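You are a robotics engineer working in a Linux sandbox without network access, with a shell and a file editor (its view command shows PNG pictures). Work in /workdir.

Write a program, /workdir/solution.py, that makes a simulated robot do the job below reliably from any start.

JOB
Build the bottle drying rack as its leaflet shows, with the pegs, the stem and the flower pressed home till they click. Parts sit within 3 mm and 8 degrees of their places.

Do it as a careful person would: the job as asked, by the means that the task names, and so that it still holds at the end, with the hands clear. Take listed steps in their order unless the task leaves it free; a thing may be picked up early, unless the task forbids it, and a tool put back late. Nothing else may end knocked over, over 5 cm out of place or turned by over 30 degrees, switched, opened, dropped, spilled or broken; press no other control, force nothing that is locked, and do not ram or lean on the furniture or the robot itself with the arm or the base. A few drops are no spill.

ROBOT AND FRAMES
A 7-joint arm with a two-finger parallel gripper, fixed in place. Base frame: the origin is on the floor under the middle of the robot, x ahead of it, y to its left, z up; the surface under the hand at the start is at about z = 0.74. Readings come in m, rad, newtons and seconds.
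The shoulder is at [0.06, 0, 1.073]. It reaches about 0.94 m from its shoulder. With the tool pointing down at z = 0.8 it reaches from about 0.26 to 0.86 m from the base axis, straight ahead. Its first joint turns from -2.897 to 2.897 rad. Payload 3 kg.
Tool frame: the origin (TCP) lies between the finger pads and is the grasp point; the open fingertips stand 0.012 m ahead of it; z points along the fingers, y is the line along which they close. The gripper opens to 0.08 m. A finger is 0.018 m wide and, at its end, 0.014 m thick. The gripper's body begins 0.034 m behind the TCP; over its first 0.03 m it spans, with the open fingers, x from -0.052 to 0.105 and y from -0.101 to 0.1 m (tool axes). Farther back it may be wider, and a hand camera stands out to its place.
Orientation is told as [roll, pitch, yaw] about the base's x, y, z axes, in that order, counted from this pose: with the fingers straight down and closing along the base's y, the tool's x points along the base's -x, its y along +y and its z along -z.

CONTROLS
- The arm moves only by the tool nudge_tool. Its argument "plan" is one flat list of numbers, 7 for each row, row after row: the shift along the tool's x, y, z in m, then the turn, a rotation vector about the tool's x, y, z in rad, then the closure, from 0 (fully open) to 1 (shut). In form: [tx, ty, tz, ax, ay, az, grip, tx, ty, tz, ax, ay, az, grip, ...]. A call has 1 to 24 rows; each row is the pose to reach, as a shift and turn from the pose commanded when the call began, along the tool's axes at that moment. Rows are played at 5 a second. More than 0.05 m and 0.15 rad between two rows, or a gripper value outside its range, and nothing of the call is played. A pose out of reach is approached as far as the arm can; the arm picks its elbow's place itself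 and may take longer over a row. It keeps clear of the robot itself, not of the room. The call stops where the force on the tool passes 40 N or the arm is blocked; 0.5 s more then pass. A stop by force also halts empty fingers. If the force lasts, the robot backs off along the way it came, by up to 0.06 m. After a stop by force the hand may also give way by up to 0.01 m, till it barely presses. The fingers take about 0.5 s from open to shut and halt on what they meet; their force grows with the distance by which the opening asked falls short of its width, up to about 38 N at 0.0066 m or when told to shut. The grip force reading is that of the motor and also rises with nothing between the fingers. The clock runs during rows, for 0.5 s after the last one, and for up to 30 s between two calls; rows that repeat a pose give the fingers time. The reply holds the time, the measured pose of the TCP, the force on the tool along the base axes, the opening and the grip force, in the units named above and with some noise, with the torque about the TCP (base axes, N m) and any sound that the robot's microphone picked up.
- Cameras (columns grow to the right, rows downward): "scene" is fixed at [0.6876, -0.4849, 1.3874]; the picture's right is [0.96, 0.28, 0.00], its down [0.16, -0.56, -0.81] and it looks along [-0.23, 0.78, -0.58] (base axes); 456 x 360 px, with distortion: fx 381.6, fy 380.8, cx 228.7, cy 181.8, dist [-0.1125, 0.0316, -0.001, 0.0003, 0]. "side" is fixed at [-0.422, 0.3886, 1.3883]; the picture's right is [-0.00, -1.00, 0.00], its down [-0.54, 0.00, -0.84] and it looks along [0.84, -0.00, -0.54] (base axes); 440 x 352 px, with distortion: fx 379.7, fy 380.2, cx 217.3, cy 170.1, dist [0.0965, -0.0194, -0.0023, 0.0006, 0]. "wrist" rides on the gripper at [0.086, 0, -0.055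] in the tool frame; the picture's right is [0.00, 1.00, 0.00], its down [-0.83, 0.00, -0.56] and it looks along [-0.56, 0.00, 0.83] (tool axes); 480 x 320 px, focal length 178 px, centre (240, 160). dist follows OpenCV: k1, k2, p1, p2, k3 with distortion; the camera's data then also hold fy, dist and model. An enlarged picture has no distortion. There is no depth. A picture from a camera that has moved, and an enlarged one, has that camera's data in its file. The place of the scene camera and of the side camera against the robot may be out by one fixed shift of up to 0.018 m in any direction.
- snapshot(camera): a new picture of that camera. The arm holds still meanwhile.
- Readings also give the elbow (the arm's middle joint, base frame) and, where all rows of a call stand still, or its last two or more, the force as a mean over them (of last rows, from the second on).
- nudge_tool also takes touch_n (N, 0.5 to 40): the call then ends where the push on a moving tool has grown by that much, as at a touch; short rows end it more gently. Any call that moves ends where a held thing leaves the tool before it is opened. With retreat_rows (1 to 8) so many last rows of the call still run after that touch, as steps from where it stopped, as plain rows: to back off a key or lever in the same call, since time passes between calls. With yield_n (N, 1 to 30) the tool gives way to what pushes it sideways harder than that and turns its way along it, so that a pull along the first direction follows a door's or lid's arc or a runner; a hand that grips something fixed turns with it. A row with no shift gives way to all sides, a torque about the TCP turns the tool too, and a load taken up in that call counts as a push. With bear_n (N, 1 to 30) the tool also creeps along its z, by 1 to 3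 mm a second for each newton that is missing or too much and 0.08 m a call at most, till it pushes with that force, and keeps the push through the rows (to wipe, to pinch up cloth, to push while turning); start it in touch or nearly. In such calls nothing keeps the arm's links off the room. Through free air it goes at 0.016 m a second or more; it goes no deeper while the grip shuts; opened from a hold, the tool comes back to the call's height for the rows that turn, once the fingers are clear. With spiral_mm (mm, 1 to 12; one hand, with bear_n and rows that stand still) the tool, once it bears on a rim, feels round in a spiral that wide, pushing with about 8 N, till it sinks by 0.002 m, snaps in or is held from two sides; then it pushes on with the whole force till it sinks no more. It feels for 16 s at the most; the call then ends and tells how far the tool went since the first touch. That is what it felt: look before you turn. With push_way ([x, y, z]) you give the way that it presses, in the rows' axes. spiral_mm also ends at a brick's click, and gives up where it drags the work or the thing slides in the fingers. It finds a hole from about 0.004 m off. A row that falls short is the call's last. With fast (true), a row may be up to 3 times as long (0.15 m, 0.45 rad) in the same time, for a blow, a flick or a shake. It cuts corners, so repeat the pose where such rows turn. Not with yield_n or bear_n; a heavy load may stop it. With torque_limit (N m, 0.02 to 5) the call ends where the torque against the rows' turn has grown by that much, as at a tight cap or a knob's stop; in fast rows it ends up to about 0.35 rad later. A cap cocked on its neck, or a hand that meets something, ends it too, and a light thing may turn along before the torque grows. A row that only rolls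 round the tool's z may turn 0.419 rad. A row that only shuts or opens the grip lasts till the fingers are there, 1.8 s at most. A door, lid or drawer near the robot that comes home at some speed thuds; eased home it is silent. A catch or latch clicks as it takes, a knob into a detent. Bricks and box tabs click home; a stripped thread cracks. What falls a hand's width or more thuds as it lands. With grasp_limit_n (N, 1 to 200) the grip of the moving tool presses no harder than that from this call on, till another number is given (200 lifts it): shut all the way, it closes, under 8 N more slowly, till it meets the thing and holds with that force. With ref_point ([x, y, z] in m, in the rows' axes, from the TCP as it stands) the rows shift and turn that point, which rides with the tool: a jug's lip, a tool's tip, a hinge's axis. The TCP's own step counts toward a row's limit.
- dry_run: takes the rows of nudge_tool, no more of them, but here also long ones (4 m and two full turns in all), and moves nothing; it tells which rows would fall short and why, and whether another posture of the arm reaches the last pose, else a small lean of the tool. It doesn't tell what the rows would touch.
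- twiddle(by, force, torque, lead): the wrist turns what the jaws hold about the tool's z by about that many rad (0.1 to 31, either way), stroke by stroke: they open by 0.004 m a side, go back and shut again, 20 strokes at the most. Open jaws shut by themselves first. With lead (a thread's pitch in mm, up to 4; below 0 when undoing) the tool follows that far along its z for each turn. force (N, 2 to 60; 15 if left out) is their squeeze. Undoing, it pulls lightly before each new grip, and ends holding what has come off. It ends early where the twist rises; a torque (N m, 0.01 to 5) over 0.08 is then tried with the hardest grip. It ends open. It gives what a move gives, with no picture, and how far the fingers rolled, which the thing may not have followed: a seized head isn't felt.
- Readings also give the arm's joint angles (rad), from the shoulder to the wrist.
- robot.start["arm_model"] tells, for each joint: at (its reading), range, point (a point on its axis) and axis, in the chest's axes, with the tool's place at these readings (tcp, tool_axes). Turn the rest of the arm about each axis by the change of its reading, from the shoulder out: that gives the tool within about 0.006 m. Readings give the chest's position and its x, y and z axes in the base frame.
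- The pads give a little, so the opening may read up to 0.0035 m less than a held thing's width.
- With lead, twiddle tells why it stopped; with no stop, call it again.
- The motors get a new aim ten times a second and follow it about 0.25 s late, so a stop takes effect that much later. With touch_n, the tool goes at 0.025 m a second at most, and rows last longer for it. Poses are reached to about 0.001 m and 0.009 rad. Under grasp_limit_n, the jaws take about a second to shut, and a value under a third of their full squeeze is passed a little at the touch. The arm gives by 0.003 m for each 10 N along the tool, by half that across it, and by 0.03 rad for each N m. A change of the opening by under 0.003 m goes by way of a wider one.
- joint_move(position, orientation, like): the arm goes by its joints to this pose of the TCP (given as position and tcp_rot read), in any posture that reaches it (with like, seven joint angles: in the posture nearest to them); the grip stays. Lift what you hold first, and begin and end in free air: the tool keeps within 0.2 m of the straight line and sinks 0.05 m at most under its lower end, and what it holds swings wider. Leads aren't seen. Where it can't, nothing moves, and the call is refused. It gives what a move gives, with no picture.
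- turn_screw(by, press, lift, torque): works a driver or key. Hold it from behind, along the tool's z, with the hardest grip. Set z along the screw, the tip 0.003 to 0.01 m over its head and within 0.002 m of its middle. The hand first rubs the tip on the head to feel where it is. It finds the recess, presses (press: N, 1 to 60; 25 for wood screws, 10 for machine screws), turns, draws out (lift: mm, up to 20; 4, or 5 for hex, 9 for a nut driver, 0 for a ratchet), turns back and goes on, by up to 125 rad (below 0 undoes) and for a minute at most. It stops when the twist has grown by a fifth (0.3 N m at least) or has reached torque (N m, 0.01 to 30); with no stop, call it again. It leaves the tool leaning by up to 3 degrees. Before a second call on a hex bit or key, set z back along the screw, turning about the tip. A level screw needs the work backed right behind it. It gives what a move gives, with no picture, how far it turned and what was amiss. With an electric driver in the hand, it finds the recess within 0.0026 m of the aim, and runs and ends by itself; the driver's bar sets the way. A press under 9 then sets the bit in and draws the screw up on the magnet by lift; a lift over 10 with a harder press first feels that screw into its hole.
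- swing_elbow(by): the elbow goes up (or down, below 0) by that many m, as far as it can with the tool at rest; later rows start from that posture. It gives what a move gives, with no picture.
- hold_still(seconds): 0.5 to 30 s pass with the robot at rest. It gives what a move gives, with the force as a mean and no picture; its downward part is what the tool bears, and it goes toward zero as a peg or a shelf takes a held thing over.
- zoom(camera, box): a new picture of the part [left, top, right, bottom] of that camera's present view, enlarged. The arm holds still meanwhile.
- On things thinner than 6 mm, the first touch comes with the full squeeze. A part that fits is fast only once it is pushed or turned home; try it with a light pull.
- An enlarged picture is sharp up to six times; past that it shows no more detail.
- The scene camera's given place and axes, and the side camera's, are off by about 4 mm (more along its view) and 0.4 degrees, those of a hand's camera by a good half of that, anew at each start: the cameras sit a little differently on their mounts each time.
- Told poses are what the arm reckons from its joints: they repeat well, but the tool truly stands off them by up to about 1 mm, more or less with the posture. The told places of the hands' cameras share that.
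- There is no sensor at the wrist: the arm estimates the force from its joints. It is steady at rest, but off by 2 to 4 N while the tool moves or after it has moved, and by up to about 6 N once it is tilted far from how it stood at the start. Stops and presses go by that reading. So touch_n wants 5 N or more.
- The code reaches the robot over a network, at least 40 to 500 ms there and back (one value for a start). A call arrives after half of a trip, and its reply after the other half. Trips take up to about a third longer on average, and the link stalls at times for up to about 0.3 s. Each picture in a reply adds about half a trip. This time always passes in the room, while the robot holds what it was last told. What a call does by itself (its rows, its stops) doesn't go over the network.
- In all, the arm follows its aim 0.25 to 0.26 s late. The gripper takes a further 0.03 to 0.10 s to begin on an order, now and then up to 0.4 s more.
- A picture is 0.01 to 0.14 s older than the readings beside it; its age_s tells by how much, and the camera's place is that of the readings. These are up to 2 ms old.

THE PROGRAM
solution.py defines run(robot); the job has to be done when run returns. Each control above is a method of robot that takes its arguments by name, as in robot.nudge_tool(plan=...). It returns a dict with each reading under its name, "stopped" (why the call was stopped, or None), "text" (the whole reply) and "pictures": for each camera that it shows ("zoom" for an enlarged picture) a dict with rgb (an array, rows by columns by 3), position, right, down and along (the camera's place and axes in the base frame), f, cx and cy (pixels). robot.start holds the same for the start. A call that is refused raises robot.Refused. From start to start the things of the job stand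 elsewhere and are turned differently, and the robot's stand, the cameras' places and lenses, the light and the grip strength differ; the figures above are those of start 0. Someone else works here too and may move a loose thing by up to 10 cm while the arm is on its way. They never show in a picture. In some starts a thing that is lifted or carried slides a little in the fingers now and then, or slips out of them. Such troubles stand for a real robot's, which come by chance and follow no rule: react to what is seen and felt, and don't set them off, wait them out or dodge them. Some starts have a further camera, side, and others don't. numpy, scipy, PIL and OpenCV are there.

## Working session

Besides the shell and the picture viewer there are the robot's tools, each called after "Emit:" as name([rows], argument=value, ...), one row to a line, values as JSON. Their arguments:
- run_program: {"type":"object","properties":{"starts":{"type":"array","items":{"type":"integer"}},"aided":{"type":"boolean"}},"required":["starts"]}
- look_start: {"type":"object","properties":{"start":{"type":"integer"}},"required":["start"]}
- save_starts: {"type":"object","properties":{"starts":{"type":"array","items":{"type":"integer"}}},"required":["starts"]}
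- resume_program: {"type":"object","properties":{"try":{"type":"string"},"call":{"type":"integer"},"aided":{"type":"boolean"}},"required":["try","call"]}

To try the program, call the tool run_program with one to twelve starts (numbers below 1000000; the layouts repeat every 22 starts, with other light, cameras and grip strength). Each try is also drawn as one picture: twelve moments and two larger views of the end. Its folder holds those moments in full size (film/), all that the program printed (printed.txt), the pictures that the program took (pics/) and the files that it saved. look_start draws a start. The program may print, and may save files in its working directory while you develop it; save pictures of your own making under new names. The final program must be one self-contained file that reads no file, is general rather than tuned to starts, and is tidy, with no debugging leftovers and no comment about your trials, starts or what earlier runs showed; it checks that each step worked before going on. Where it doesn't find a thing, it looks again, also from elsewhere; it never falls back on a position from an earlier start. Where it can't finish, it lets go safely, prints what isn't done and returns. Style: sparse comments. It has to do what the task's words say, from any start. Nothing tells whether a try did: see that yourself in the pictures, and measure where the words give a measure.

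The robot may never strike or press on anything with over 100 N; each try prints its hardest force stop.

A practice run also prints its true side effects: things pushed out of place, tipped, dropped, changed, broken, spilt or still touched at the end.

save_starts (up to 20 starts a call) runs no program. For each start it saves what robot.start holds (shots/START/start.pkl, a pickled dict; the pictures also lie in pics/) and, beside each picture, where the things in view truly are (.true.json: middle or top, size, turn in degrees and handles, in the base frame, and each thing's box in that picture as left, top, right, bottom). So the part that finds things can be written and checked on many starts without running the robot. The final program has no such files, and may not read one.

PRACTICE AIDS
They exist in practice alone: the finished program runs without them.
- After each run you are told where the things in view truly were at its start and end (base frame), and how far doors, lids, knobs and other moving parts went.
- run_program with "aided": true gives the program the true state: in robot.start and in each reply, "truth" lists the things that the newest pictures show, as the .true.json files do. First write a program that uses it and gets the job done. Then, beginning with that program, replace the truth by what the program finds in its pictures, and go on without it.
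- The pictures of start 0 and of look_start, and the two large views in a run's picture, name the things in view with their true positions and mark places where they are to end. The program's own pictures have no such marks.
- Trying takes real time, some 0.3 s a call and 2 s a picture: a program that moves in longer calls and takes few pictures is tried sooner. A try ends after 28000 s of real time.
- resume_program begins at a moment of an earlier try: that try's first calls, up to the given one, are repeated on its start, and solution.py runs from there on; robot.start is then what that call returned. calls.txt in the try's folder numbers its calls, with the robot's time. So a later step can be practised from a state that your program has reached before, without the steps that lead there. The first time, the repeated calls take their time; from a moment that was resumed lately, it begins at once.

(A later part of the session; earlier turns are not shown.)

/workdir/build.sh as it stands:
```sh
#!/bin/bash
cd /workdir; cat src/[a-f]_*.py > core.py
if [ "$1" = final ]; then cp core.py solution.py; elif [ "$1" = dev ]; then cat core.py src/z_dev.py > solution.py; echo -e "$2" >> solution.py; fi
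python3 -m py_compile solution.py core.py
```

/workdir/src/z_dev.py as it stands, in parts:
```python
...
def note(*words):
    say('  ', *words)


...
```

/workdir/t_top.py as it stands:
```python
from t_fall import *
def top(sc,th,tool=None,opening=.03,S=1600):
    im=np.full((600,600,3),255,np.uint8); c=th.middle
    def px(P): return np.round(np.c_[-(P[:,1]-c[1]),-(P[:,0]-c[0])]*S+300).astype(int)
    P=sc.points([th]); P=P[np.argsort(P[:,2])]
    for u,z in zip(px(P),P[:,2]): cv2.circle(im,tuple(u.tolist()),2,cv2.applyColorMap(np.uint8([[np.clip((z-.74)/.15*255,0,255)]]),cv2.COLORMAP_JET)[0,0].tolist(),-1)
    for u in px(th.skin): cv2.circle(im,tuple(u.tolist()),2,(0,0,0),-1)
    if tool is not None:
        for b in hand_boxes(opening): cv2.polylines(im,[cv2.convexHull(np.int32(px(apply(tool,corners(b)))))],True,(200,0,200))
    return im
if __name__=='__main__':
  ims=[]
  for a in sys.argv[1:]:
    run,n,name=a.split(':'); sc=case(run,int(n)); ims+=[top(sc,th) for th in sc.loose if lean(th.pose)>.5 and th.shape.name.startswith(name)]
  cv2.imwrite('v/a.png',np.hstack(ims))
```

```bash
cd /workdir && cat t_plan3.py t_rand.py x_plans.py dv.py t_end.py; ls runs | tail -30
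```

```text
from t_chg import *
for run in sys.argv[1:]:
    S=pickle.load(open(f'runs/{run}/states.pkl','rb')); sc,cam=scene_of(S[min(S)][1]); out=[]
    for seat in sc.seats:
        later=lambda g: placing(sc,seat,inv(g.local),g.loosened)[0]
        c=choose(sc,[t for t in sc.loose if t.shape is seat.shape],later)
        if not c: out.append(seat.shape.name+' NONE'); seat.filled=True; continue
        th,T,g=c; tool=T@g.local; cost=pick_site(sc,th).cost(tool,g.opening,.034)
        if cost+g.cost>0.3 or later(g)>(.45 if seat.shape is HOOP else .25): out.append('%s r%.2f tilt%.2f room%s g%.2f c%.2f l%.2f'%(seat.shape.name,norm(T[:2,3]),norm(posture(tool)[0]),np.round(room(tool,g.opening,sc.points([th])),3),g.cost,cost,later(g)))
        sc.loose.remove(th); seat.filled=True
    up=[]
    for seat in sc.seats[:5]:
        seat.filled=False; g=grasps(HOOP)[0]; up.append(round(float(placing(sc,seat,inv(g.local),g.loosened)[0]),2)); seat.filled=True
    print(run,'standup',up,*out,sep=' | ')
from t_top import *
from collections import Counter
# random resting poses in recorded scenes
def rest(shape,r):
    k=r.uniform()
    if shape in (HOOP,): R=spin(TURN/4*r.choice([-1,1]),Y)
    elif shape in (SHORT,TALL): R=spin(TURN/4+0.0025/(shape.height-.02),Y)
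    elif shape is STEM: R=spin(TURN/4+.03,Y)
    elif shape in (POT,SLEEVE): R=spin(TURN/4,Y)
    elif shape in (WIDE,NARROW): R=spin(1.05,Y) if k<.5 else spin(np.pi,Y)
    else: R=spin(1.19,Y)@spin(np.pi) if k<.5 else spin(np.pi-.28,Y)
    return spin(r.uniform(0,TURN))@R
def scene_at(run,i):
    S=pickle.load(open(f'runs/{run}/states.pkl','rb')); n=[k for k in sorted(S) if S[k][0]=='install' and sum(S[k][1]['filled'])==i][0]
    return case(run,n),S[n][1]
if __name__=='__main__':
  r=np.random.default_rng(int(sys.argv[1])); runs=['028_start%d'%s for s in (77,78,79,84,86,87)]+['026_start%d'%s for s in (29,36,37,38,39,41)]; C=Counter()
  for it in range(int(sys.argv[2])):
    i=r.choice(eval(sys.argv[3])) if len(sys.argv)>3 else r.integers(17); run=r.choice(runs); sc,st=scene_at(run,i); seat=sc.seats[i]; shape=seat.shape
    a,b=st['held'][3][:3,3],(sc.base@seat.local)[:3,3]; others=sc.points(); tree=cKDTree(others[others[:,2]>.762])
    for _ in range(200):
        T=rest(shape,r); p=a+(b-a)*r.uniform()+r.normal(size=3)*.04; T=shift(p-apply(T,shape.middle))@T; sk=apply(T,shape.skin)
        on=(abs(apply(inv(sc.base),sk)[:,:2])<[.16,.1]).all(1)
        if on.any() and not on.all(): continue
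        T=raised(T,TABLE+PLATE*on.all()+.002*r.uniform(0,2)*(not on.all())-sk[:,2].min()); th=Thing(shape,T)
        if tree.query(th.skin)[0].min()>.003: break
    sc.loose.append(th); txt,c=plan(sc,th,seat); res=txt.split()[0]
    if res=='lay':
        _,T,g=c; sc.loose.remove(th); held=Thing(shape,inv(g.local)); tool=laying(sc,held,g.opening)[1]; T=tool@held.pose; l=lean(T)
        if shape in (HOOP,SHORT,TALL,STEM):
            T=raised(T,TABLE+.003-apply(T,shape.skin)[:,2].min()); th=Thing(shape,T); sc.loose.append(th); t2=plan(sc,th,seat)[0]; txt+='\n        then '+t2; res+='+'+t2.split()[0]
        else: txt+=' -> lean %.0f'%np.degrees(l)
    C[shape.name,res]+=1; print(it,run,i,shape.name,'base' if on.all() else 'table','lean %.0f'%np.degrees(lean(th.pose)),txt,flush=True)
  print(sorted(C.items()))
def LAYOUT(start):
    L=pickle.load(open('/workdir/keys.pkl','rb')); c=[t for t in start['truth'] if 'base' in t['name']][0]['centre'][:2]
    return min(L,key=lambda s:norm(np.array(L[s])-c))
import pickle,glob,numpy as np,cv2
from mont import mont
np.set_printoptions(precision=4,suppress=True,linewidth=200)
def survey(s):
    return pickle.load(open(sorted(glob.glob(f'runs/01[3-5]_start{s}/survey.pkl'))[-1],'rb'))
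import core
from core import *
def sviews(s,cam):
    S=survey(s); return {k:[View(cam,p,T,w) for t,p,T,w in S['log'] if t==k] for k in('near','far','spin','tilt')},S['truth']
def draw(view,items,z=2):
    im=cv2.resize(np.uint8(view.rgb[...,::-1]*(.75+.25*view.clear[...,None])),None,fx=z,fy=z,interpolation=cv2.INTER_CUBIC)
    for shape,T in items:
        P=shape.outline(apply(inv(T),view.frame[:3,3]))[0]
        for u in view.project(apply(T,P))[0]:
            if abs(u).max()<3000: cv2.circle(im,tuple(np.round((u+.5)*z-.5).astype(int).tolist()),1,(255,0,0),-1)
    return im
NAMES={'plate hoop':HOOP,'wide branch ring':WIDE,'narrow branch ring':NARROW,'spacer sleeve':SLEEVE,'spoon pot':POT,'short bottle peg':SHORT,'tall bottle peg':TALL,'drying rack base':BASE}
def cviews(s):
    cam=Camera(); cam.mount,cam.grey,B=pickle.load(open('calib.pkl','rb'))[s]
    V,truth=sviews(s,cam); return V['near']+V['far'],B,truth
def cmap(v):
    im=v.colours@np.array([[200,80,255],[0,200,0],[0,220,255],[255,255,255]],np.float32)+v.bare[...,None]*np.array([90,40,0])
    return np.uint8(np.clip(im,0,255))
def TT(r): return pose(Rotation.from_euler('xyz',r['tcp_rot']).as_matrix()@DOWN,r['position'])
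def load(run): return pickle.load(open(f'runs/{run}/log.pkl','rb'))
def logviews(L,cam,only=None):
    out={}; last=L[0][2]
    for i,(n,k,r) in enumerate(L):
        if 'position' in r: last=r
        if n in('snapshot','zoom') and k['camera']=='wrist' and (only is None or i in only):
            out[i]=View(cam,list(r['pictures'].values())[0],TT(last),last['grip_width'])
    return out
def tbase(L):
    b=[t for t in L[0][2]['truth'] if 'base' in t['name']][0]; return shift(np.r_[b['centre'][:2],.74])@spin(np.radians(b['yaw']))
def six(T): return np.r_[T[:3,3]*1e3,rotvec(T[:3,:3])*1e3].round(1)
import sys,glob; sys.path.insert(0,'/workdir')
from dv import *
# end state against the seats, from the last truths
for d in sorted(sum([glob.glob(f'runs/{a}*') for a in sys.argv[1:]],[])):
    L=pickle.load(open(d+'/log.pkl','rb')); 
    tr=[r['truth'] for n,k,r in L if r.get('truth')]
    if not tr: continue
    b=[t for T in tr for t in T if 'base' in t['name']][-1]; B=shift(np.r_[b['centre'][:2],.74])@spin(np.radians(b['yaw']))
    H=sorted((round(apply(inv(B),np.array(t['centre']))[0],3),t['tilt']) for t in tr[-1] if 'hoop' in t['name'])[::-1]
    R=[round((t['yaw']-b['yaw']+45)%90-45) for t in tr[-1] if 'ring' in t['name']]
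    sn=sum('snap' in str(r.get('heard')) for n,k,r in L)
    print(d[5:],'hoop tilts',[h[1] for h in H],'rings',R,'snaps',sn)
023_start26
024_start23
025_start32
025_start33
025_start34
025_start35
026_start24
026_start29
026_start36
026_start37
026_start38
026_start39
026_start40
026_start41
027_start42
027_start43
027_start46
027_start54
027_start55
027_start56
027_start57
027_start62
028_start68
028_start76
028_start77
028_start78
028_start79
028_start84
028_start86
028_start87
```

```bash
cd /workdir && ./build.sh && cat t_chg.py t_top.py && time python3 t_plan3.py 028_start68 028_start76 028_start77 028_start78 028_start79 028_start84 028_start86 028_start87
```

```text
from dv import *
import sys,time
SH={s.name:s for s in (HOOP,POT,SHORT,TALL,STEM,WIDE,SLEEVE,NARROW,FLOWER)}
def scene_of(st):
    sc=Scene(None); sc.base=st['base']; sc.leaflet=Thing(LEAFLET,st['leaflet']); sc.doubt=st['doubt']; sc.loose=[Thing(SH[n],T) for n,T in st['loose']]
    for x,f in zip(sc.seats,st['filled']): x.filled=f
    cam=Camera(dict(f=1,rgb=np.zeros((2,2,3)))); cam.f,cam.size,cam.mount,cam.grey=st['cam']
    return sc,cam
def sweeps(L):
    idx=[i for i,(n,k,r) in enumerate(L) if n=='snapshot']; out=[]; run=[]
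    for i in idx:
        if run and any(L[j][0]=='zoom' for j in range(run[-1],i)) or run and i-run[-1]>4: 
            if len(run)>=9: out.append(run[-9:])
            run=[]
        run.append(i)
    if len(run)>=9: out.append(run[-9:])
    return out
if __name__=='__main__':
  ims=[]
  for run in sys.argv[1:]:
    L=load(run); S=pickle.load(open(f'runs/{run}/states.pkl','rb')); n=min(k for k,v in S.items() if v[0]=='regroup' and k>100 and k!=299 and v[1]['held'] and v[1]['held'][0]!='stem'); sc,cam=scene_of(S[n][1]); shape=SH[S[n][1]['held'][0]]
    sw=sweeps(L); a=sw[0]; b=[x for x in sw if x[0]>n][0]; V=logviews(L,cam,a+b); print(run,n,shape.name,L[n][2]['position'],a,b)
    views=[V[j].since(V[i]).without(sc.known()) for i,j in zip(a,b)]
    t0=time.time(); vol=Volume(views,spin(heading(sc.base[:3,3]))@shift(X*.56),(.85,1.5)); sc.map_table(vol); print(np.round(vol.blobs(shape.colour,5),3),time.time()-t0)
    for k in (2,): ims+=[np.uint8(views[k].rgb[...,::-1]),np.uint8(255*(views[k].colours[...,shape.colour]*.8+.2*(1-views[k].clear)))[...,None].repeat(3,2)]
  cv2.imwrite('v/a.png',np.vstack([np.hstack(ims[i:i+2]) for i in range(0,len(ims),2)]))
from t_fall import *
def top(sc,th,tool=None,opening=.03,S=1600):
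    im=np.full((600,600,3),255,np.uint8); c=th.middle
    def px(P): return np.round(np.c_[-(P[:,1]-c[1]),-(P[:,0]-c[0])]*S+300).astype(int)
    P=sc.points([th]); P=P[np.argsort(P[:,2])]
    for u,z in zip(px(P),P[:,2]): cv2.circle(im,tuple(u.tolist()),2,cv2.applyColorMap(np.uint8([[np.clip((z-.74)/.15*255,0,255)]]),cv2.COLORMAP_JET)[0,0].tolist(),-1)
    for u in px(th.skin): cv2.circle(im,tuple(u.tolist()),2,(0,0,0),-1)
    if tool is not None:
        for b in hand_boxes(opening): cv2.polylines(im,[cv2.convexHull(np.int32(px(apply(tool,corners(b)))))],True,(200,0,200))
    return im
if __name__=='__main__':
  ims=[]
  for a in sys.argv[1:]:
    run,n,name=a.split(':'); sc=case(run,int(n)); ims+=[top(sc,th) for th in sc.loose if lean(th.pose)>.5 and th.shape.name.startswith(name)]
  cv2.imwrite('v/a.png',np.hstack(ims))
028_start68 | standup | [0.66, 0.67, 0.67, 0.67, 0.6] | hoop r0.40 tilt0.06 room[0.013 0.033] g0.00 c0.02 l0.58 | hoop r0.41 tilt0.05 room[0.013 0.034] g0.00 c0.02 l0.58 | hoop r0.43 tilt0.07 room[0.012 0.033] g0.00 c0.03 l0.58 | hoop r0.46 tilt0.08 room[0.084 0.083] g0.00 c0.01 l0.58 | pot r0.85 tilt0.32 room[0.096 0.007] g0.18 c1.63 l0.01 | short peg r0.68 tilt0.16 room[0.049 0.011] g0.03 c0.32 l0.10
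028_start76 | standup | [0.66, 0.67, 0.67, 0.67, 0.59] | hoop r0.51 tilt0.06 room[0.013 0.034] g0.00 c0.04 l0.59 | hoop r0.53 tilt0.06 room[0.013 0.034] g0.00 c0.04 l0.59 | hoop r0.56 tilt0.06 room[0.012 0.033] g0.00 c0.03 l0.59 | hoop r0.59 tilt0.07 room[0.043 0.081] g0.00 c0.02 l0.59 | short peg r0.60 tilt0.15 room[0.045 0.013] g0.03 c0.35 l0.09 | wide ring r0.65 tilt0.01 room[0.097 0.058] g0.00 c0.55 l0.00
028_start77 | standup | [0.66, 0.67, 0.67, 0.67, 0.6] | hoop r0.47 tilt0.05 room[0.013 0.034] g0.00 c0.03 l0.58 | hoop r0.49 tilt0.05 room[0.013 0.034] g0.00 c0.03 l0.58 | hoop r0.52 tilt0.06 room[0.013 0.034] g0.00 c0.03 l0.58 | hoop r0.56 tilt0.07 room[0.05 0.08] g0.00 c0.01 l0.58 | short peg r0.56 tilt0.15 room[0.048 0.011] g0.03 c0.36 l0.10
028_start78 | standup | [0.65, 0.65, 0.65, 0.65, 0.58] | hoop r0.45 tilt0.04 room[0.012 0.033] g0.00 c0.02 l0.58 | hoop r0.47 tilt0.05 room[0.012 0.033] g0.00 c0.03 l0.58 | hoop r0.49 tilt0.05 room[0.012 0.033] g0.00 c0.03 l0.58 | hoop r0.52 tilt0.06 room[0.066 0.077] g0.00 c0.01 l0.58 | short peg r0.66 tilt0.15 room[0.049 0.011] g0.03 c0.32 l0.05
028_start79 | standup | [0.66, 0.67, 0.67, 0.67, 0.6] | hoop r0.41 tilt0.06 room[0.012 0.033] g0.00 c0.03 l0.59 | hoop r0.43 tilt0.04 room[0.012 0.033] g0.00 c0.03 l0.59 | hoop r0.46 tilt0.07 room[0.013 0.034] g0.00 c0.03 l0.59 | hoop r0.48 tilt0.06 room[0.055 0.082] g0.00 c0.01 l0.59 | short peg r0.63 tilt0.15 room[0.05  0.011] g0.03 c0.35 l0.09
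028_start84 | standup | [0.65, 0.65, 0.65, 0.65, 0.58] | hoop r0.49 tilt0.05 room[0.013 0.033] g0.00 c0.02 l0.58 | hoop r0.50 tilt0.05 room[0.012 0.033] g0.00 c0.02 l0.58 | hoop r0.52 tilt0.06 room[0.012 0.033] g0.00 c0.03 l0.58 | hoop r0.54 tilt0.05 room[0.056 0.09 ] g0.00 c0.01 l0.58 | pot r0.92 tilt0.41 room[0.064 0.005] g0.40 c0.89 l0.00 | short peg r0.74 tilt0.16 room[0.052 0.007] g0.03 c0.63 l0.05
028_start86 | standup | [0.65, 0.65, 0.65, 0.65, 0.58] | hoop r0.39 tilt0.16 room[0.013 0.032] g0.03 c0.02 l0.58 | hoop r0.40 tilt0.07 room[0.012 0.034] g0.00 c0.02 l0.58 | hoop r0.41 tilt0.04 room[0.05  0.034] g0.00 c0.02 l0.58 | hoop r0.46 tilt0.09 room[0.083 0.075] g0.00 c0.01 l0.58 | short peg r0.68 tilt0.16 room[0.048 0.011] g0.03 c0.48 l0.05 | narrow ring r0.62 tilt0.32 room[1.    0.039] g0.38 c0.11 l0.01
028_start87 | standup | [0.65, 0.65, 0.65, 0.65, 0.58] | hoop r0.46 tilt0.04 room[0.013 0.033] g0.00 c0.03 l0.58 | hoop r0.49 tilt0.04 room[0.012 0.032] g0.00 c0.03 l0.58 | hoop r0.52 tilt0.05 room[0.012 0.033] g0.00 c0.03 l0.58 | hoop r0.55 tilt0.06 room[1.    0.102] g0.00 c0.01 l0.58 | pot r0.70 tilt0.29 room[0.035 0.018] g0.33 c0.40 l0.00
real	1m44.003s
user	1m43.865s
sys	0m0.149s
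```

```bash
cd /workdir && for s in 77 78 79 84 86 87; do echo == $s; grep -E "entered|pressed|after|spiral|snap" runs/028_start$s/detail.txt | grep -v "of 0.0132" | cut -c1-170 | sed -n '1,40p' | awk '{$1=$1};1' | grep -E "entered|pressed|after|spiral"; done | head -120
```

```text
== 77
#159 entered -0.0008 of 0.0092 False [0.9, 1.6, -1.6]
#176 entered 0.0031 of 0.012 False [-0.2, 2.0, -7.1]
#177 pressed 0.0014 True [-5.7, 2.2, 14.7]
#196 entered 0.0023 of 0.012 False [0.9, -0.9, -4.4]
#197 pressed -0.0001 True [-1.5, 1.8, 15.6]
#215 entered -0.0002 of 0.012 True [1.0, 0.4, -0.5]
#216 after -0.0002 [1.0, 0.4, -1.1]
#234 entered 0.0008 of 0.012 True [1.2, 2.2, 0.0]
#235 after 0.0007 [1.5, 1.9, -0.8]
#251 entered 0.0001 of 0.012 True [-0.7, 1.3, -0.7]
#252 after 0.0001 [0.7, 0.9, 0.6]
#268 entered 0.0005 of 0.012 True [1.5, 2.8, 0.7]
#269 after 0.0005 [1.1, 2.6, 0.7]
#285 entered 0.0051 of 0.012 True [-4.3, 1.4, -0.7]
#286 after 0.0051 [-3.6, 2.7, -3.3]
#304 entered 0.0887 of 0.104 False [0.0, -0.4, 0.2]
#326 entered 0.0632 of 0.078 False [-0.7, -0.2, -1.0]
#348 entered 0.023 of 0.038 False [-0.2, 1.5, -2.2]
#368 entered -0.0018 of 0.01 True [0.0, -0.6, -3.7]
#369 after -0.0018 [-0.8, -0.3, -2.6]
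== 78
#163 entered -0.0012 of 0.0092 False [0.6, -1.5, 3.3]
#180 entered 0.0044 of 0.012 False [1.5, 1.0, -0.6]
#181 pressed 0.0008 True [1.4, 1.3, 1.2]
#182 after 0.0008 [2.7, 0.5, -0.2]
#199 entered 0.003 of 0.012 False [1.3, -0.1, -3.0]
#200 pressed 0.0003 True [-4.1, 1.5, 15.2]
#218 entered 0.005 of 0.012 False [1.2, 1.0, 1.0]
#219 pressed 0.0008 True [1.9, 0.1, 1.2]
#220 after 0.0008 [1.9, 0.8, 1.3]
#237 entered 0.002 of 0.012 False [2.6, 1.4, -3.4]
#238 pressed -0.0001 True [-0.9, 2.5, 10.5]
#255 entered 0.002 of 0.012 False [2.4, -0.8, -3.6]
#256 pressed -0.0001 True [-1.2, 1.0, 10.7]
#273 entered 0.0031 of 0.012 False [1.0, 0.3, -2.3]
#274 pressed 0.0002 True [-1.0, 1.2, 10.8]
#291 entered 0.0048 of 0.012 True [-5.4, 0.8, 1.7]
#292 after 0.0048 [-4.1, 0.9, 1.2]
#308 entered 0.089 of 0.104 False [1.1, 0.0, 0.3]
#326 entered 0.0627 of 0.078 False [1.4, 0.6, 1.4]
#344 entered 0.0225 of 0.038 False [1.6, 1.2, 1.0]
#362 entered -0.0008 of 0.01 True [5.1, -0.5, 0.8]
#363 after -0.0008 [4.4, -0.8, 0.1]
== 79
#161 entered -0.0009 of 0.0092 False [1.5, 1.3, 0.3]
#178 entered 0.0023 of 0.012 True [2.8, 2.1, -7.5]
#179 after 0.002 [-0.2, 0.4, 2.7]
#196 entered 0.0002 of 0.012 True [-1.4, 0.3, -0.6]
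#197 after 0.0002 [-0.1, 0.8, -0.1]
#214 entered 0.0026 of 0.012 False [0.2, 0.5, -5.1]
#215 pressed 0.0006 True [-3.2, -1.6, 12.8]
#233 entered 0.0026 of 0.012 False [-1.0, 2.0, -3.9]
#234 pressed 0.0003 True [-4.2, 1.2, 9.5]
#252 entered -0.001 of 0.012 True [-0.8, 2.4, -1.0]
#253 after -0.001 [0.2, 2.0, -0.1]
#270 entered 0.0005 of 0.012 True [2.0, 1.1, -1.2]
#271 after 0.0005 [0.4, 2.1, -1.6]
#287 entered 0.0055 of 0.012 True [-5.7, 2.8, -4.2]
#288 after 0.0055 [-2.1, 1.9, -1.3]
#306 entered 0.0887 of 0.104 False [-0.1, 2.7, -1.8]
#327 entered 0.0626 of 0.078 False [-0.9, 1.6, -1.1]
#346 entered 0.0233 of 0.038 False [-1.0, 3.0, -2.4]
#366 entered 0.0003 of 0.01 True [-1.2, 2.1, -0.5]
#367 after 0.0003 [1.8, 0.9, -0.6]
== 84
#157 entered -0.0011 of 0.0092 False [-2.4, -1.3, 0.1]
#174 entered 0.0003 of 0.012 True [-0.1, 2.1, 1.5]
#175 after 0.0003 [-0.3, 0.8, 1.4]
#192 entered 0.0004 of 0.012 True [-0.3, -0.3, 0.3]
#193 after 0.0004 [-0.3, -1.1, 1.0]
#210 entered 0.0045 of 0.012 False [-0.9, 1.3, 0.3]
#211 pressed 0.0004 True [-4.9, 1.5, 15.4]
#229 entered 0.0062 of 0.012 False [-0.8, -0.4, -1.9]
#230 pressed 0.0043 True [1.3, -1.9, -0.8]
#231 after 0.0041 [-0.4, -1.3, 1.1]
#247 entered 0.0046 of 0.012 False [-2.1, -1.7, 0.1]
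#248 pressed -0.0001 True [-2.9, 0.9, 12.5]
#266 entered 0.003 of 0.012 False [-2.2, -0.7, -4.9]
#267 pressed 0.0002 True [-4.7, 1.2, 9.4]
#285 entered 0.0024 of 0.012 True [-3.4, -1.0, -0.6]
#286 after 0.0024 [-7.2, 1.0, 6.8]
#305 entered 0.0884 of 0.104 False [-2.7, 0.7, 0.1]
#323 entered 0.063 of 0.078 False [-0.4, 0.2, -2.0]
#342 entered 0.0228 of 0.038 False [-1.7, 0.1, -1.2]
#361 entered -0.0013 of 0.01 True [1.5, -0.5, -0.4]
#362 after -0.0013 [0.6, -0.3, 7.7]
== 86
#156 entered -0.0005 of 0.0092 False [-2.3, 0.7, 5.5]
#173 entered 0.0032 of 0.012 False [-0.6, -0.2, 1.4]
#174 pressed 0.0001 True [-0.9, -0.7, 2.1]
#175 after 0.0001 [-0.6, -1.0, 2.9]
#192 entered 0.0022 of 0.012 False [0.5, -0.1, -2.7]
#193 pressed -0.0003 True [-4.5, 1.6, 12.3]
#211 entered 0.006 of 0.012 False [-0.3, 0.4, 1.6]
#212 pressed 0.0008 True [-2.1, 0.2, 3.6]
#213 after 0.0007 [-1.3, 0.3, 1.5]
#230 entered 0.0035 of 0.012 False [-0.7, -0.4, 0.4]
#231 pressed -0.0005 True [-3.0, 2.3, 14.4]
#248 entered 0.0016 of 0.012 False [-1.4, -1.3, -2.6]
#249 pressed -0.0009 True [-3.0, 1.8, 11.3]
#266 entered 0.0043 of 0.012 False [-0.4, 0.3, 0.1]
#267 pressed 0.0003 True [-3.4, 1.5, 14.0]
#284 entered 0.0057 of 0.012 True [-4.7, 1.5, 0.6]
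#285 after 0.0057 [-4.4, 1.2, 1.9]
#301 entered 0.0892 of 0.104 False [-1.0, 0.5, 2.3]
#321 entered 0.0627 of 0.078 False [0.4, 0.1, 2.2]
#341 entered 0.0235 of 0.038 False [-0.1, 1.6, 2.1]
#360 entered -0.0007 of 0.01 True [-1.2, -0.5, 2.5]
#361 after -0.0008 [-1.8, -0.3, 1.3]
== 87
#160 entered -0.0009 of 0.0092 False [-1.2, 2.9, 4.7]
#177 entered 0.0042 of 0.012 False [-0.3, -0.6, -0.3]
#178 pressed -0.0 True [-0.9, -0.8, 1.6]
#179 after -0.0 [-0.1, -0.6, 1.6]
#196 entered 0.0043 of 0.012 False [-1.5, -1.1, 1.2]
#197 pressed -0.0005 True [-2.4, 0.0, 1.7]
#198 after -0.0004 [-1.0, 0.1, 3.3]
#215 entered 0.0055 of 0.012 False [-1.3, -0.4, -1.2]
#216 pressed 0.0012 True [-0.5, 0.0, 1.0]
```

```bash
cd /workdir && ls runs/028_start77 && cat runs/028_start77/printed.txt && du -sh runs && df -h /workdir | tail -1
cat > build.sh <<'EOF'
#!/bin/bash
cd /workdir; cat src/[a-f]_*.py > core.py
if [ "$1" = final ]; then grep -v '^ *note(' core.py > solution.py; elif [ "$1" = dev ]; then cat core.py src/z_dev.py > solution.py; echo -e "$2" >> solution.py; fi
python3 -m py_compile solution.py core.py
EOF
./build.sh dev "MAXSET=10; MAXT=1500"
```

```text
calls.txt
detail.txt
film
film.png
fits
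log.pkl
pics
printed.txt
solution.py
states.pkl
#378 built
#378 calls 379 real 1219 s sim 672.7 {'nudge_tool': 1027, 'snapshot': 47, 'zoom': 56, 'joint_move': 15}
4.1G	runs
/dev/vda        252G  5.7G   76G   7% /
```

Emit:
run_program(starts=[88,89,90,92,93,94,98,113], aided=true)

```text
start 88: the program ran to its end; ended at 896 s after 436 calls; force stops 0; side effects: none; picture: runs/029_start88/film.png
truly, at the start (base frame, m): drying rack base middle [0.496, 0.293, 0.756], turned 32.0 degrees; plate hoop middle [0.124, 0.552, 0.782], turned -45.0 degrees; plate hoop middle [0.155, 0.52, 0.782], turned -45.0 degrees; plate hoop middle [0.187, 0.489, 0.782], turned -45.0 degrees; plate hoop middle [0.219, 0.457, 0.782], turned -45.0 degrees; plate hoop middle [0.251, 0.425, 0.782], turned -45.0 degrees; wide branch ring middle [0.418, 0.692, 0.757], turned 147.0 degrees; narrow branch ring middle [0.311, 0.809, 0.757], turned -140.0 degrees; spacer sleeve middle [0.408, 0.454, 0.76], turned 73.0 degrees; spoon pot middle [0.795, 0.102, 0.784], turned -21.0 degrees; short bottle peg middle [0.582, 0.08, 0.788], turned -45.0 degrees; short bottle peg middle [0.695, -0.033, 0.788], turned -45.0 degrees; short bottle peg middle [0.709, 0.094, 0.788], turned -45.0 degrees; tall bottle peg middle [0.639, 0.023, 0.811], turned -45.0 degrees; tall bottle peg middle [0.653, 0.151, 0.811], turned -45.0 degrees; tall bottle peg middle [0.766, 0.037, 0.811], turned -45.0 degrees
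truly, at the end (base frame, m): drying rack base middle [0.496, 0.293, 0.756], turned 32.0 degrees; plate hoop middle [0.407, 0.18, 0.797], turned 33.0 degrees; plate hoop middle [0.433, 0.197, 0.797], turned 33.0 degrees; plate hoop middle [0.457, 0.212, 0.797], turned 33.0 degrees; plate hoop middle [0.484, 0.229, 0.797], turned 33.0 degrees; plate hoop middle [0.509, 0.245, 0.797], turned 33.0 degrees; wide branch ring middle [0.379, 0.281, 0.862], turned 122.0 degrees; narrow branch ring middle [0.38, 0.281, 0.928], turned 32.0 degrees; spacer sleeve middle [0.38, 0.282, 0.891], turned 145.0 degrees; spoon pot middle [0.453, 0.332, 0.799], turned -59.0 degrees; short bottle peg middle [0.585, 0.273, 0.803], turned 127.0 degrees; short bottle peg middle [0.516, 0.383, 0.803], turned 37.0 degrees; short bottle peg middle [0.55, 0.328, 0.803], turned -153.0 degrees; tall bottle peg middle [0.606, 0.363, 0.826], turned -74.0 degrees; tall bottle peg middle [0.64, 0.308, 0.826], turned -74.0 degrees; tall bottle peg middle [0.571, 0.418, 0.826], turned 67.0 degrees
#436 built
#436 calls 437 real 1414 s sim 895.7 {'nudge_tool': 1185, 'snapshot': 60, 'zoom': 85}

start 89: the program ran to its end; ended at 624 s after 375 calls; force stops 0; side effects: none; picture: runs/029_start89/film.png
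truly, at the start (base frame, m): drying rack base middle [0.547, -0.004, 0.756], turned -94.0 degrees; plate hoop middle [0.422, 0.432, 0.782], turned -92.0 degrees; plate hoop middle [0.42, 0.387, 0.782], turned -92.0 degrees; plate hoop middle [0.418, 0.342, 0.782], turned -92.0 degrees; plate hoop middle [0.416, 0.297, 0.782], turned -92.0 degrees; plate hoop middle [0.414, 0.252, 0.782], turned -92.0 degrees; wide branch ring middle [0.561, 0.429, 0.761], turned 132.0 degrees; narrow branch ring middle [0.591, 0.235, 0.761], turned -90.0 degrees; spacer sleeve middle [0.737, 0.35, 0.76], turned 16.0 degrees; spoon pot middle [0.598, -0.438, 0.784], turned -104.0 degrees; short bottle peg middle [0.418, -0.255, 0.788], turned -90.0 degrees; short bottle peg middle [0.418, -0.415, 0.788], turned -90.0 degrees; short bottle peg middle [0.518, -0.335, 0.788], turned -90.0 degrees; tall bottle peg middle [0.418, -0.335, 0.811], turned -90.0 degrees; tall bottle peg middle [0.518, -0.255, 0.811], turned -90.0 degrees; tall bottle peg middle [0.518, -0.415, 0.811], turned -90.0 degrees
truly, at the end (base frame, m): drying rack base middle [0.547, -0.004, 0.756], turned -93.0 degrees; plate hoop middle [0.507, 0.134, 0.797], turned 88.0 degrees; plate hoop middle [0.505, 0.104, 0.797], turned 88.0 degrees; plate hoop middle [0.503, 0.074, 0.797], turned -92.0 degrees; plate hoop middle [0.501, 0.043, 0.797], turned -93.0 degrees; plate hoop middle [0.5, 0.013, 0.797], turned -93.0 degrees; wide branch ring middle [0.605, 0.098, 0.862], turned 86.0 degrees; narrow branch ring middle [0.605, 0.098, 0.928], turned -4.0 degrees; spacer sleeve middle [0.605, 0.098, 0.891], turned -7.0 degrees; spoon pot middle [0.602, 0.008, 0.799], turned -36.0 degrees; short bottle peg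 middle [0.478, -0.065, 0.803], turned 8.0 degrees; short bottle peg middle [0.608, -0.072, 0.803], turned 97.0 degrees; short bottle peg middle [0.543, -0.069, 0.803], turned -133.0 degrees; tall bottle peg middle [0.539, -0.133, 0.826], turned -83.0 degrees; tall bottle peg middle [0.474, -0.13, 0.826], turned -93.0 degrees; tall bottle peg middle [0.604, -0.137, 0.826], turned -43.0 degrees
#375 built
#375 calls 376 real 1081 s sim 623.7 {'nudge_tool': 890, 'snapshot': 46, 'zoom': 55, 'joint_move': 4}

start 90: the program ran to its end; ended at 901 s after 472 calls; force stops 0; side effects: none; picture: runs/029_start90/film.png
truly, at the start (base frame, m): drying rack base middle [0.193, -0.504, 0.756], turned -42.0 degrees; plate hoop middle [0.446, -0.088, 0.782], turned -135.0 degrees; plate hoop middle [0.414, -0.12, 0.782], turned -135.0 degrees; plate hoop middle [0.383, -0.152, 0.782], turned -135.0 degrees; plate hoop middle [0.351, -0.184, 0.782], turned -135.0 degrees; plate hoop middle [0.319, -0.216, 0.782], turned -135.0 degrees; wide branch ring middle [0.553, -0.181, 0.761], turned 33.0 degrees; narrow branch ring middle [0.598, -0.28, 0.761], turned 166.0 degrees; spacer sleeve middle [0.559, -0.058, 0.76], turned 18.0 degrees; spoon pot middle [0.002, -0.851, 0.784], turned 48.0 degrees; short bottle peg middle [-0.021, -0.554, 0.788], turned -137.0 degrees; short bottle peg middle [-0.138, -0.662, 0.788], turned -137.0 degrees; short bottle peg middle [-0.012, -0.681, 0.788], turned -137.0 degrees; tall bottle peg middle [-0.08, -0.608, 0.811], turned -137.0 degrees; tall bottle peg middle [0.047, -0.627, 0.811], turned -137.0 degrees; tall bottle peg middle [-0.07, -0.736, 0.811], turned -137.0 degrees
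truly, at the end (base frame, m): drying rack base middle [0.193, -0.504, 0.756], turned -42.0 degrees; plate hoop middle [0.061, -0.448, 0.797], turned 138.0 degrees; plate hoop middle [0.083, -0.468, 0.797], turned -42.0 degrees; plate hoop middle [0.105, -0.489, 0.797], turned 139.0 degrees; plate hoop middle [0.127, -0.509, 0.797], turned -41.0 degrees; plate hoop middle [0.149, -0.529, 0.797], turned 138.0 degrees; wide branch ring middle [0.15, -0.395, 0.862], turned 47.0 degrees; narrow branch ring middle [0.15, -0.395, 0.928], turned 138.0 degrees; spacer sleeve middle [0.15, -0.394, 0.891], turned -94.0 degrees; spoon pot middle [0.22, -0.454, 0.799], turned -140.0 degrees; short bottle peg middle [0.197, -0.596, 0.803], turned -110.0 degrees; short bottle peg middle [0.285, -0.499, 0.803], turned 58.0 degrees; short bottle peg middle [0.241, -0.548, 0.803], turned 128.0 degrees; tall bottle peg middle [0.333, -0.544, 0.826], turned -141.0 degrees; tall bottle peg middle [0.289, -0.592, 0.826], turned 179.0 degrees; tall bottle peg middle [0.245, -0.64, 0.826], turned -81.0 degrees
#153 pot: the hand met something at the pot
#472 built
#472 calls 473 real 1481 s sim 900.7 {'nudge_tool': 1214, 'snapshot': 67, 'joint_move': 9, 'zoom': 79}

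start 92: the program ran to its end; ended at 1248 s after 626 calls; force stops 0; side effects: dr flower is still touched; picture: runs/029_start92/film.png
truly, at the start (base frame, m): drying rack base middle [0.508, -0.161, 0.756], turned -86.0 degrees; plate hoop middle [0.371, 0.285, 0.782], turned -90.0 degrees; plate hoop middle [0.371, 0.24, 0.782], turned -90.0 degrees; plate hoop middle [0.371, 0.195, 0.782], turned -90.0 degrees; plate hoop middle [0.371, 0.15, 0.782], turned -90.0 degrees; plate hoop middle [0.37, 0.105, 0.782], turned -90.0 degrees; wide branch ring middle [0.697, 0.184, 0.757], turned 0.0 degrees; narrow branch ring middle [0.333, -0.168, 0.757], turned -3.0 degrees; spacer sleeve middle [0.513, 0.259, 0.764], turned -134.0 degrees; spoon pot middle [0.704, -0.487, 0.78], turned -110.0 degrees; short bottle peg middle [0.368, -0.405, 0.788], turned -90.0 degrees; short bottle peg middle [0.368, -0.565, 0.788], turned -90.0 degrees; short bottle peg middle [0.468, -0.485, 0.788], turned -90.0 degrees; tall bottle peg middle [0.368, -0.485, 0.811], turned -90.0 degrees; tall bottle peg middle [0.468, -0.405, 0.811], turned -90.0 degrees; tall bottle peg middle [0.468, -0.565, 0.811], turned -90.0 degrees
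truly, at the end (base frame, m): drying rack base middle [0.508, -0.161, 0.756], turned -86.0 degrees; plate hoop middle [0.45, -0.026, 0.797], turned -86.0 degrees; plate hoop middle [0.452, -0.06, 0.797], turned 95.0 degrees; plate hoop middle [0.459, -0.15, 0.797], turned -85.0 degrees; plate hoop middle [0.455, -0.09, 0.797], turned -85.0 degrees; plate hoop middle [0.457, -0.121, 0.797], turned -85.0 degrees; wide branch ring middle [0.552, -0.053, 0.862], turned 67.0 degrees; narrow branch ring middle [0.552, -0.053, 0.928], turned -14.0 degrees; spacer sleeve middle [0.552, -0.052, 0.891], turned 170.0 degrees; spoon pot middle [0.562, -0.142, 0.799], turned 132.0 degrees; short bottle peg middle [0.448, -0.231, 0.803], turned 13.0 degrees; short bottle peg middle [0.578, -0.221, 0.803], turned 101.0 degrees; short bottle peg middle [0.513, -0.226, 0.803], turned -128.0 degrees; tall bottle peg middle [0.518, -0.29, 0.826], turned -39.0 degrees; tall bottle peg middle [0.583, -0.286, 0.826], turned -168.0 degrees; tall bottle peg middle [0.453, -0.296, 0.826], turned -47.0 degrees
#352 flower: stopped in row 16: the held thing left the tool; the commanded pose is now the measured one
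#388 flower: the hand met something at the flower
#416 flower: the hand met something at the flower
#445 flower: the hand met something at the flower
#474 flower: the hand met something at the flower
#503 flower: the hand met something at the flower
#532 flower: the hand met something at the flower
#567 flower: the flower is not in the hand as it should be
#578 flower: the flower is not in the hand as it should be
#626 flower: the grasp missed the flower
#626 ENOUGH the flower could not be fitted
#626 calls 627 real 1910 s sim 1248.3 {'nudge_tool': 1502, 'snapshot': 133, 'zoom': 73}

start 93: the program ran to its end; ended at 600 s after 368 calls; force stops 0; side effects: none; picture: runs/029_start93/film.png
truly, at the start (base frame, m): drying rack base middle [0.431, 0.346, 0.756], turned -51.0 degrees; plate hoop middle [0.053, 0.552, 0.782], turned -45.0 degrees; plate hoop middle [0.085, 0.52, 0.782], turned -45.0 degrees; plate hoop middle [0.117, 0.489, 0.782], turned -45.0 degrees; plate hoop middle [0.148, 0.457, 0.782], turned -45.0 degrees; plate hoop middle [0.18, 0.425, 0.782], turned -45.0 degrees; wide branch ring middle [0.324, 0.685, 0.758], turned 73.0 degrees; narrow branch ring middle [0.276, 0.274, 0.757], turned 40.0 degrees; spacer sleeve middle [0.39, 0.772, 0.76], turned 147.0 degrees; spoon pot middle [0.737, 0.284, 0.78], turned -59.0 degrees; short bottle peg middle [0.511, 0.08, 0.788], turned -45.0 degrees; short bottle peg middle [0.624, -0.033, 0.788], turned -45.0 degrees; short bottle peg middle [0.639, 0.094, 0.788], turned -45.0 degrees; tall bottle peg middle [0.568, 0.023, 0.811], turned -45.0 degrees; tall bottle peg middle [0.582, 0.151, 0.811], turned -45.0 degrees; tall bottle peg middle [0.695, 0.037, 0.811],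 turned -45.0 degrees
truly, at the end (base frame, m): drying rack base middle [0.43, 0.346, 0.756], turned -51.0 degrees; plate hoop middle [0.308, 0.421, 0.797], turned -50.0 degrees; plate hoop middle [0.327, 0.398, 0.797], turned -50.0 degrees; plate hoop middle [0.345, 0.375, 0.797], turned -50.0 degrees; plate hoop middle [0.365, 0.351, 0.797], turned -50.0 degrees; plate hoop middle [0.384, 0.327, 0.797], turned -50.0 degrees; wide branch ring middle [0.405, 0.461, 0.862], turned 128.0 degrees; narrow branch ring middle [0.404, 0.461, 0.928], turned 39.0 degrees; spacer sleeve middle [0.404, 0.461, 0.891], turned 118.0 degrees; spoon pot middle [0.463, 0.392, 0.799], turned -99.0 degrees; short bottle peg middle [0.42, 0.255, 0.803], turned 45.0 degrees; short bottle peg middle [0.521, 0.337, 0.803], turned 135.0 degrees; short bottle peg middle [0.471, 0.296, 0.803], turned -95.0 degrees; tall bottle peg middle [0.512, 0.245, 0.826], turned -44.0 degrees; tall bottle peg middle [0.461, 0.204, 0.826], turned -54.0 degrees; tall bottle peg middle [0.563, 0.286, 0.826], turned -5.0 degrees
#368 built
#368 calls 369 real 1042 s sim 600.1 {'nudge_tool': 841, 'snapshot': 53, 'zoom': 59}

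start 94: the program ran to its end; ended at 707 s after 404 calls; force stops 0; side effects: none; picture: runs/029_start94/film.png
truly, at the start (base frame, m): drying rack base middle [0.583, 0.044, 0.756], turned -94.0 degrees; plate hoop middle [0.478, 0.453, 0.782], turned -90.0 degrees; plate hoop middle [0.478, 0.408, 0.782], turned -90.0 degrees; plate hoop middle [0.478, 0.363, 0.782], turned -90.0 degrees; plate hoop middle [0.478, 0.318, 0.782], turned -90.0 degrees; plate hoop middle [0.478, 0.273, 0.782], turned -90.0 degrees; wide branch ring middle [0.672, 0.365, 0.761], turned -16.0 degrees; narrow branch ring middle [0.619, 0.274, 0.761], turned 100.0 degrees; spacer sleeve middle [0.426, 0.515, 0.76], turned 176.0 degrees; spoon pot middle [0.649, -0.358, 0.784], turned -112.0 degrees; short bottle peg middle [0.468, -0.205, 0.788], turned -90.0 degrees; short bottle peg middle [0.468, -0.365, 0.788], turned -90.0 degrees; short bottle peg middle [0.568, -0.285, 0.788], turned -90.0 degrees; tall bottle peg middle [0.468, -0.285, 0.811], turned -90.0 degrees; tall bottle peg middle [0.568, -0.205, 0.811], turned -90.0 degrees; tall bottle peg middle [0.568, -0.365, 0.811], turned -90.0 degrees
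truly, at the end (base frame, m): drying rack base middle [0.583, 0.044, 0.756], turned -94.0 degrees; plate hoop middle [0.545, 0.183, 0.797], turned 87.0 degrees; plate hoop middle [0.543, 0.153, 0.797], turned -93.0 degrees; plate hoop middle [0.541, 0.123, 0.797], turned -93.0 degrees; plate hoop middle [0.539, 0.093, 0.797], turned 87.0 degrees; plate hoop middle [0.536, 0.063, 0.797], turned -93.0 degrees; wide branch ring middle [0.643, 0.145, 0.862], turned -94.0 degrees; narrow branch ring middle [0.642, 0.145, 0.928], turned 175.0 degrees; spacer sleeve middle [0.643, 0.145, 0.891], turned 137.0 degrees; spoon pot middle [0.639, 0.056, 0.799], turned -160.0 degrees; short bottle peg middle [0.514, -0.016, 0.803], turned 2.0 degrees; short bottle peg middle [0.644, -0.025, 0.803], turned -89.0 degrees; short bottle peg middle [0.579, -0.021, 0.803], turned -140.0 degrees; tall bottle peg middle [0.574, -0.085, 0.826], turned -99.0 degrees; tall bottle peg middle [0.509, -0.081, 0.826], turned -89.0 degrees; tall bottle peg middle [0.639, -0.09, 0.826], turned -48.0 degrees
#404 built
#404 calls 405 real 1173 s sim 706.5 {'nudge_tool': 944, 'snapshot': 51, 'zoom': 65, 'joint_move': 3}

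start 98: the program ran to its end; ended at 735 s after 400 calls; force stops 0; side effects: none; picture: runs/029_start98/film.png
truly, at the start (base frame, m): drying rack base middle [0.532, -0.052, 0.756], turned -3.0 degrees; plate hoop middle [0.428, 0.403, 0.782], turned -90.0 degrees; plate hoop middle [0.428, 0.358, 0.782], turned -90.0 degrees; plate hoop middle [0.428, 0.313, 0.782], turned -90.0 degrees; plate hoop middle [0.428, 0.268, 0.782], turned -90.0 degrees; plate hoop middle [0.428, 0.223, 0.782], turned -90.0 degrees; wide branch ring middle [0.415, 0.502, 0.757], turned -41.0 degrees; narrow branch ring middle [0.722, 0.266, 0.757], turned -47.0 degrees; spacer sleeve middle [0.629, 0.214, 0.764], turned -165.0 degrees; spoon pot middle [0.649, -0.427, 0.784], turned 166.0 degrees; short bottle peg middle [0.424, -0.259, 0.788], turned -89.0 degrees; short bottle peg middle [0.427, -0.419, 0.788], turned -89.0 degrees; short bottle peg middle [0.525, -0.337, 0.788], turned -89.0 degrees; tall bottle peg middle [0.425, -0.339, 0.811], turned -89.0 degrees; tall bottle peg middle [0.524, -0.257, 0.811], turned -89.0 degrees; tall bottle peg middle [0.527, -0.417, 0.811], turned -89.0 degrees
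truly, at the end (base frame, m): drying rack base middle [0.531, -0.052, 0.756], turned -3.0 degrees; plate hoop middle [0.394, -0.093, 0.797], turned 178.0 degrees; plate hoop middle [0.424, -0.095, 0.797], turned -1.0 degrees; plate hoop middle [0.454, -0.096, 0.797], turned 178.0 degrees; plate hoop middle [0.484, -0.098, 0.797], turned -2.0 degrees; plate hoop middle [0.514, -0.099, 0.797], turned 178.0 degrees; wide branch ring middle [0.428, 0.005, 0.862], turned -93.0 degrees; narrow branch ring middle [0.428, 0.005, 0.928], turned -2.0 degrees; spacer sleeve middle [0.428, 0.005, 0.891], turned 169.0 degrees; spoon pot middle [0.518, 0.004, 0.799], turned -171.0 degrees; short bottle peg middle [0.593, -0.119, 0.803], turned 104.0 degrees; short bottle peg middle [0.599, 0.011, 0.803], turned 103.0 degrees; short bottle peg middle [0.596, -0.055, 0.803], turned 163.0 degrees; tall bottle peg middle [0.661, -0.058, 0.826], turned -107.0 degrees; tall bottle peg middle [0.659, -0.122, 0.826], turned -87.0 degrees; tall bottle peg middle [0.664, 0.008, 0.826], turned -66.0 degrees
#400 built
#400 calls 401 real 1179 s sim 734.3 {'nudge_tool': 977, 'snapshot': 56, 'zoom': 68}

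start 113: the program ran to its end; ended at 706 s after 376 calls; force stops 0; side effects: none; picture: runs/029_start113/film.png
truly, at the start (base frame, m): drying rack base middle [0.405, 0.391, 0.756], turned -45.0 degrees; plate hoop middle [0.018, 0.588, 0.782], turned -45.0 degrees; plate hoop middle [0.049, 0.556, 0.782], turned -45.0 degrees; plate hoop middle [0.081, 0.524, 0.782], turned -45.0 degrees; plate hoop middle [0.113, 0.492, 0.782], turned -45.0 degrees; plate hoop middle [0.145, 0.46, 0.782], turned -45.0 degrees; wide branch ring middle [0.158, 0.817, 0.758], turned 47.0 degrees; narrow branch ring middle [0.226, 0.681, 0.761], turned 67.0 degrees; spacer sleeve middle [0.159, 0.547, 0.764], turned 125.0 degrees; spoon pot middle [0.719, 0.21, 0.784], turned 28.0 degrees; short bottle peg middle [0.486, 0.118, 0.788], turned -48.0 degrees; short bottle peg middle [0.592, -0.002, 0.788], turned -48.0 degrees; short bottle peg middle [0.614, 0.124, 0.788], turned -48.0 degrees; tall bottle peg middle [0.539, 0.058, 0.811], turned -48.0 degrees; tall bottle peg middle [0.561, 0.184, 0.811], turned -48.0 degrees; tall bottle peg middle [0.667, 0.064, 0.811], turned -48.0 degrees
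truly, at the end (base frame, m): drying rack base middle [0.405, 0.391, 0.756], turned -45.0 degrees; plate hoop middle [0.277, 0.452, 0.797], turned -45.0 degrees; plate hoop middle [0.297, 0.432, 0.797], turned 136.0 degrees; plate hoop middle [0.318, 0.411, 0.797], turned -44.0 degrees; plate hoop middle [0.34, 0.389, 0.797], turned 136.0 degrees; plate hoop middle [0.361, 0.368, 0.797], turned -44.0 degrees; wide branch ring middle [0.368, 0.502, 0.862], turned 45.0 degrees; narrow branch ring middle [0.368, 0.502, 0.928], turned 45.0 degrees; spacer sleeve middle [0.368, 0.502, 0.891], turned 87.0 degrees; spoon pot middle [0.434, 0.44, 0.799], turned 30.0 degrees; short bottle peg middle [0.405, 0.3, 0.803], turned 53.0 degrees; short bottle peg middle [0.497, 0.391, 0.803], turned 142.0 degrees; short bottle peg middle [0.451, 0.345, 0.803], turned -88.0 degrees; tall bottle peg middle [0.497, 0.299, 0.827], turned -37.0 degrees; tall bottle peg middle [0.451, 0.254, 0.826], turned -47.0 degrees; tall bottle peg middle [0.544, 0.345, 0.826], turned -8.0 degrees
#376 built
#376 calls 377 real 1114 s sim 705.5 {'nudge_tool': 912, 'snapshot': 58, 'zoom': 65, 'joint_move': 6}
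```

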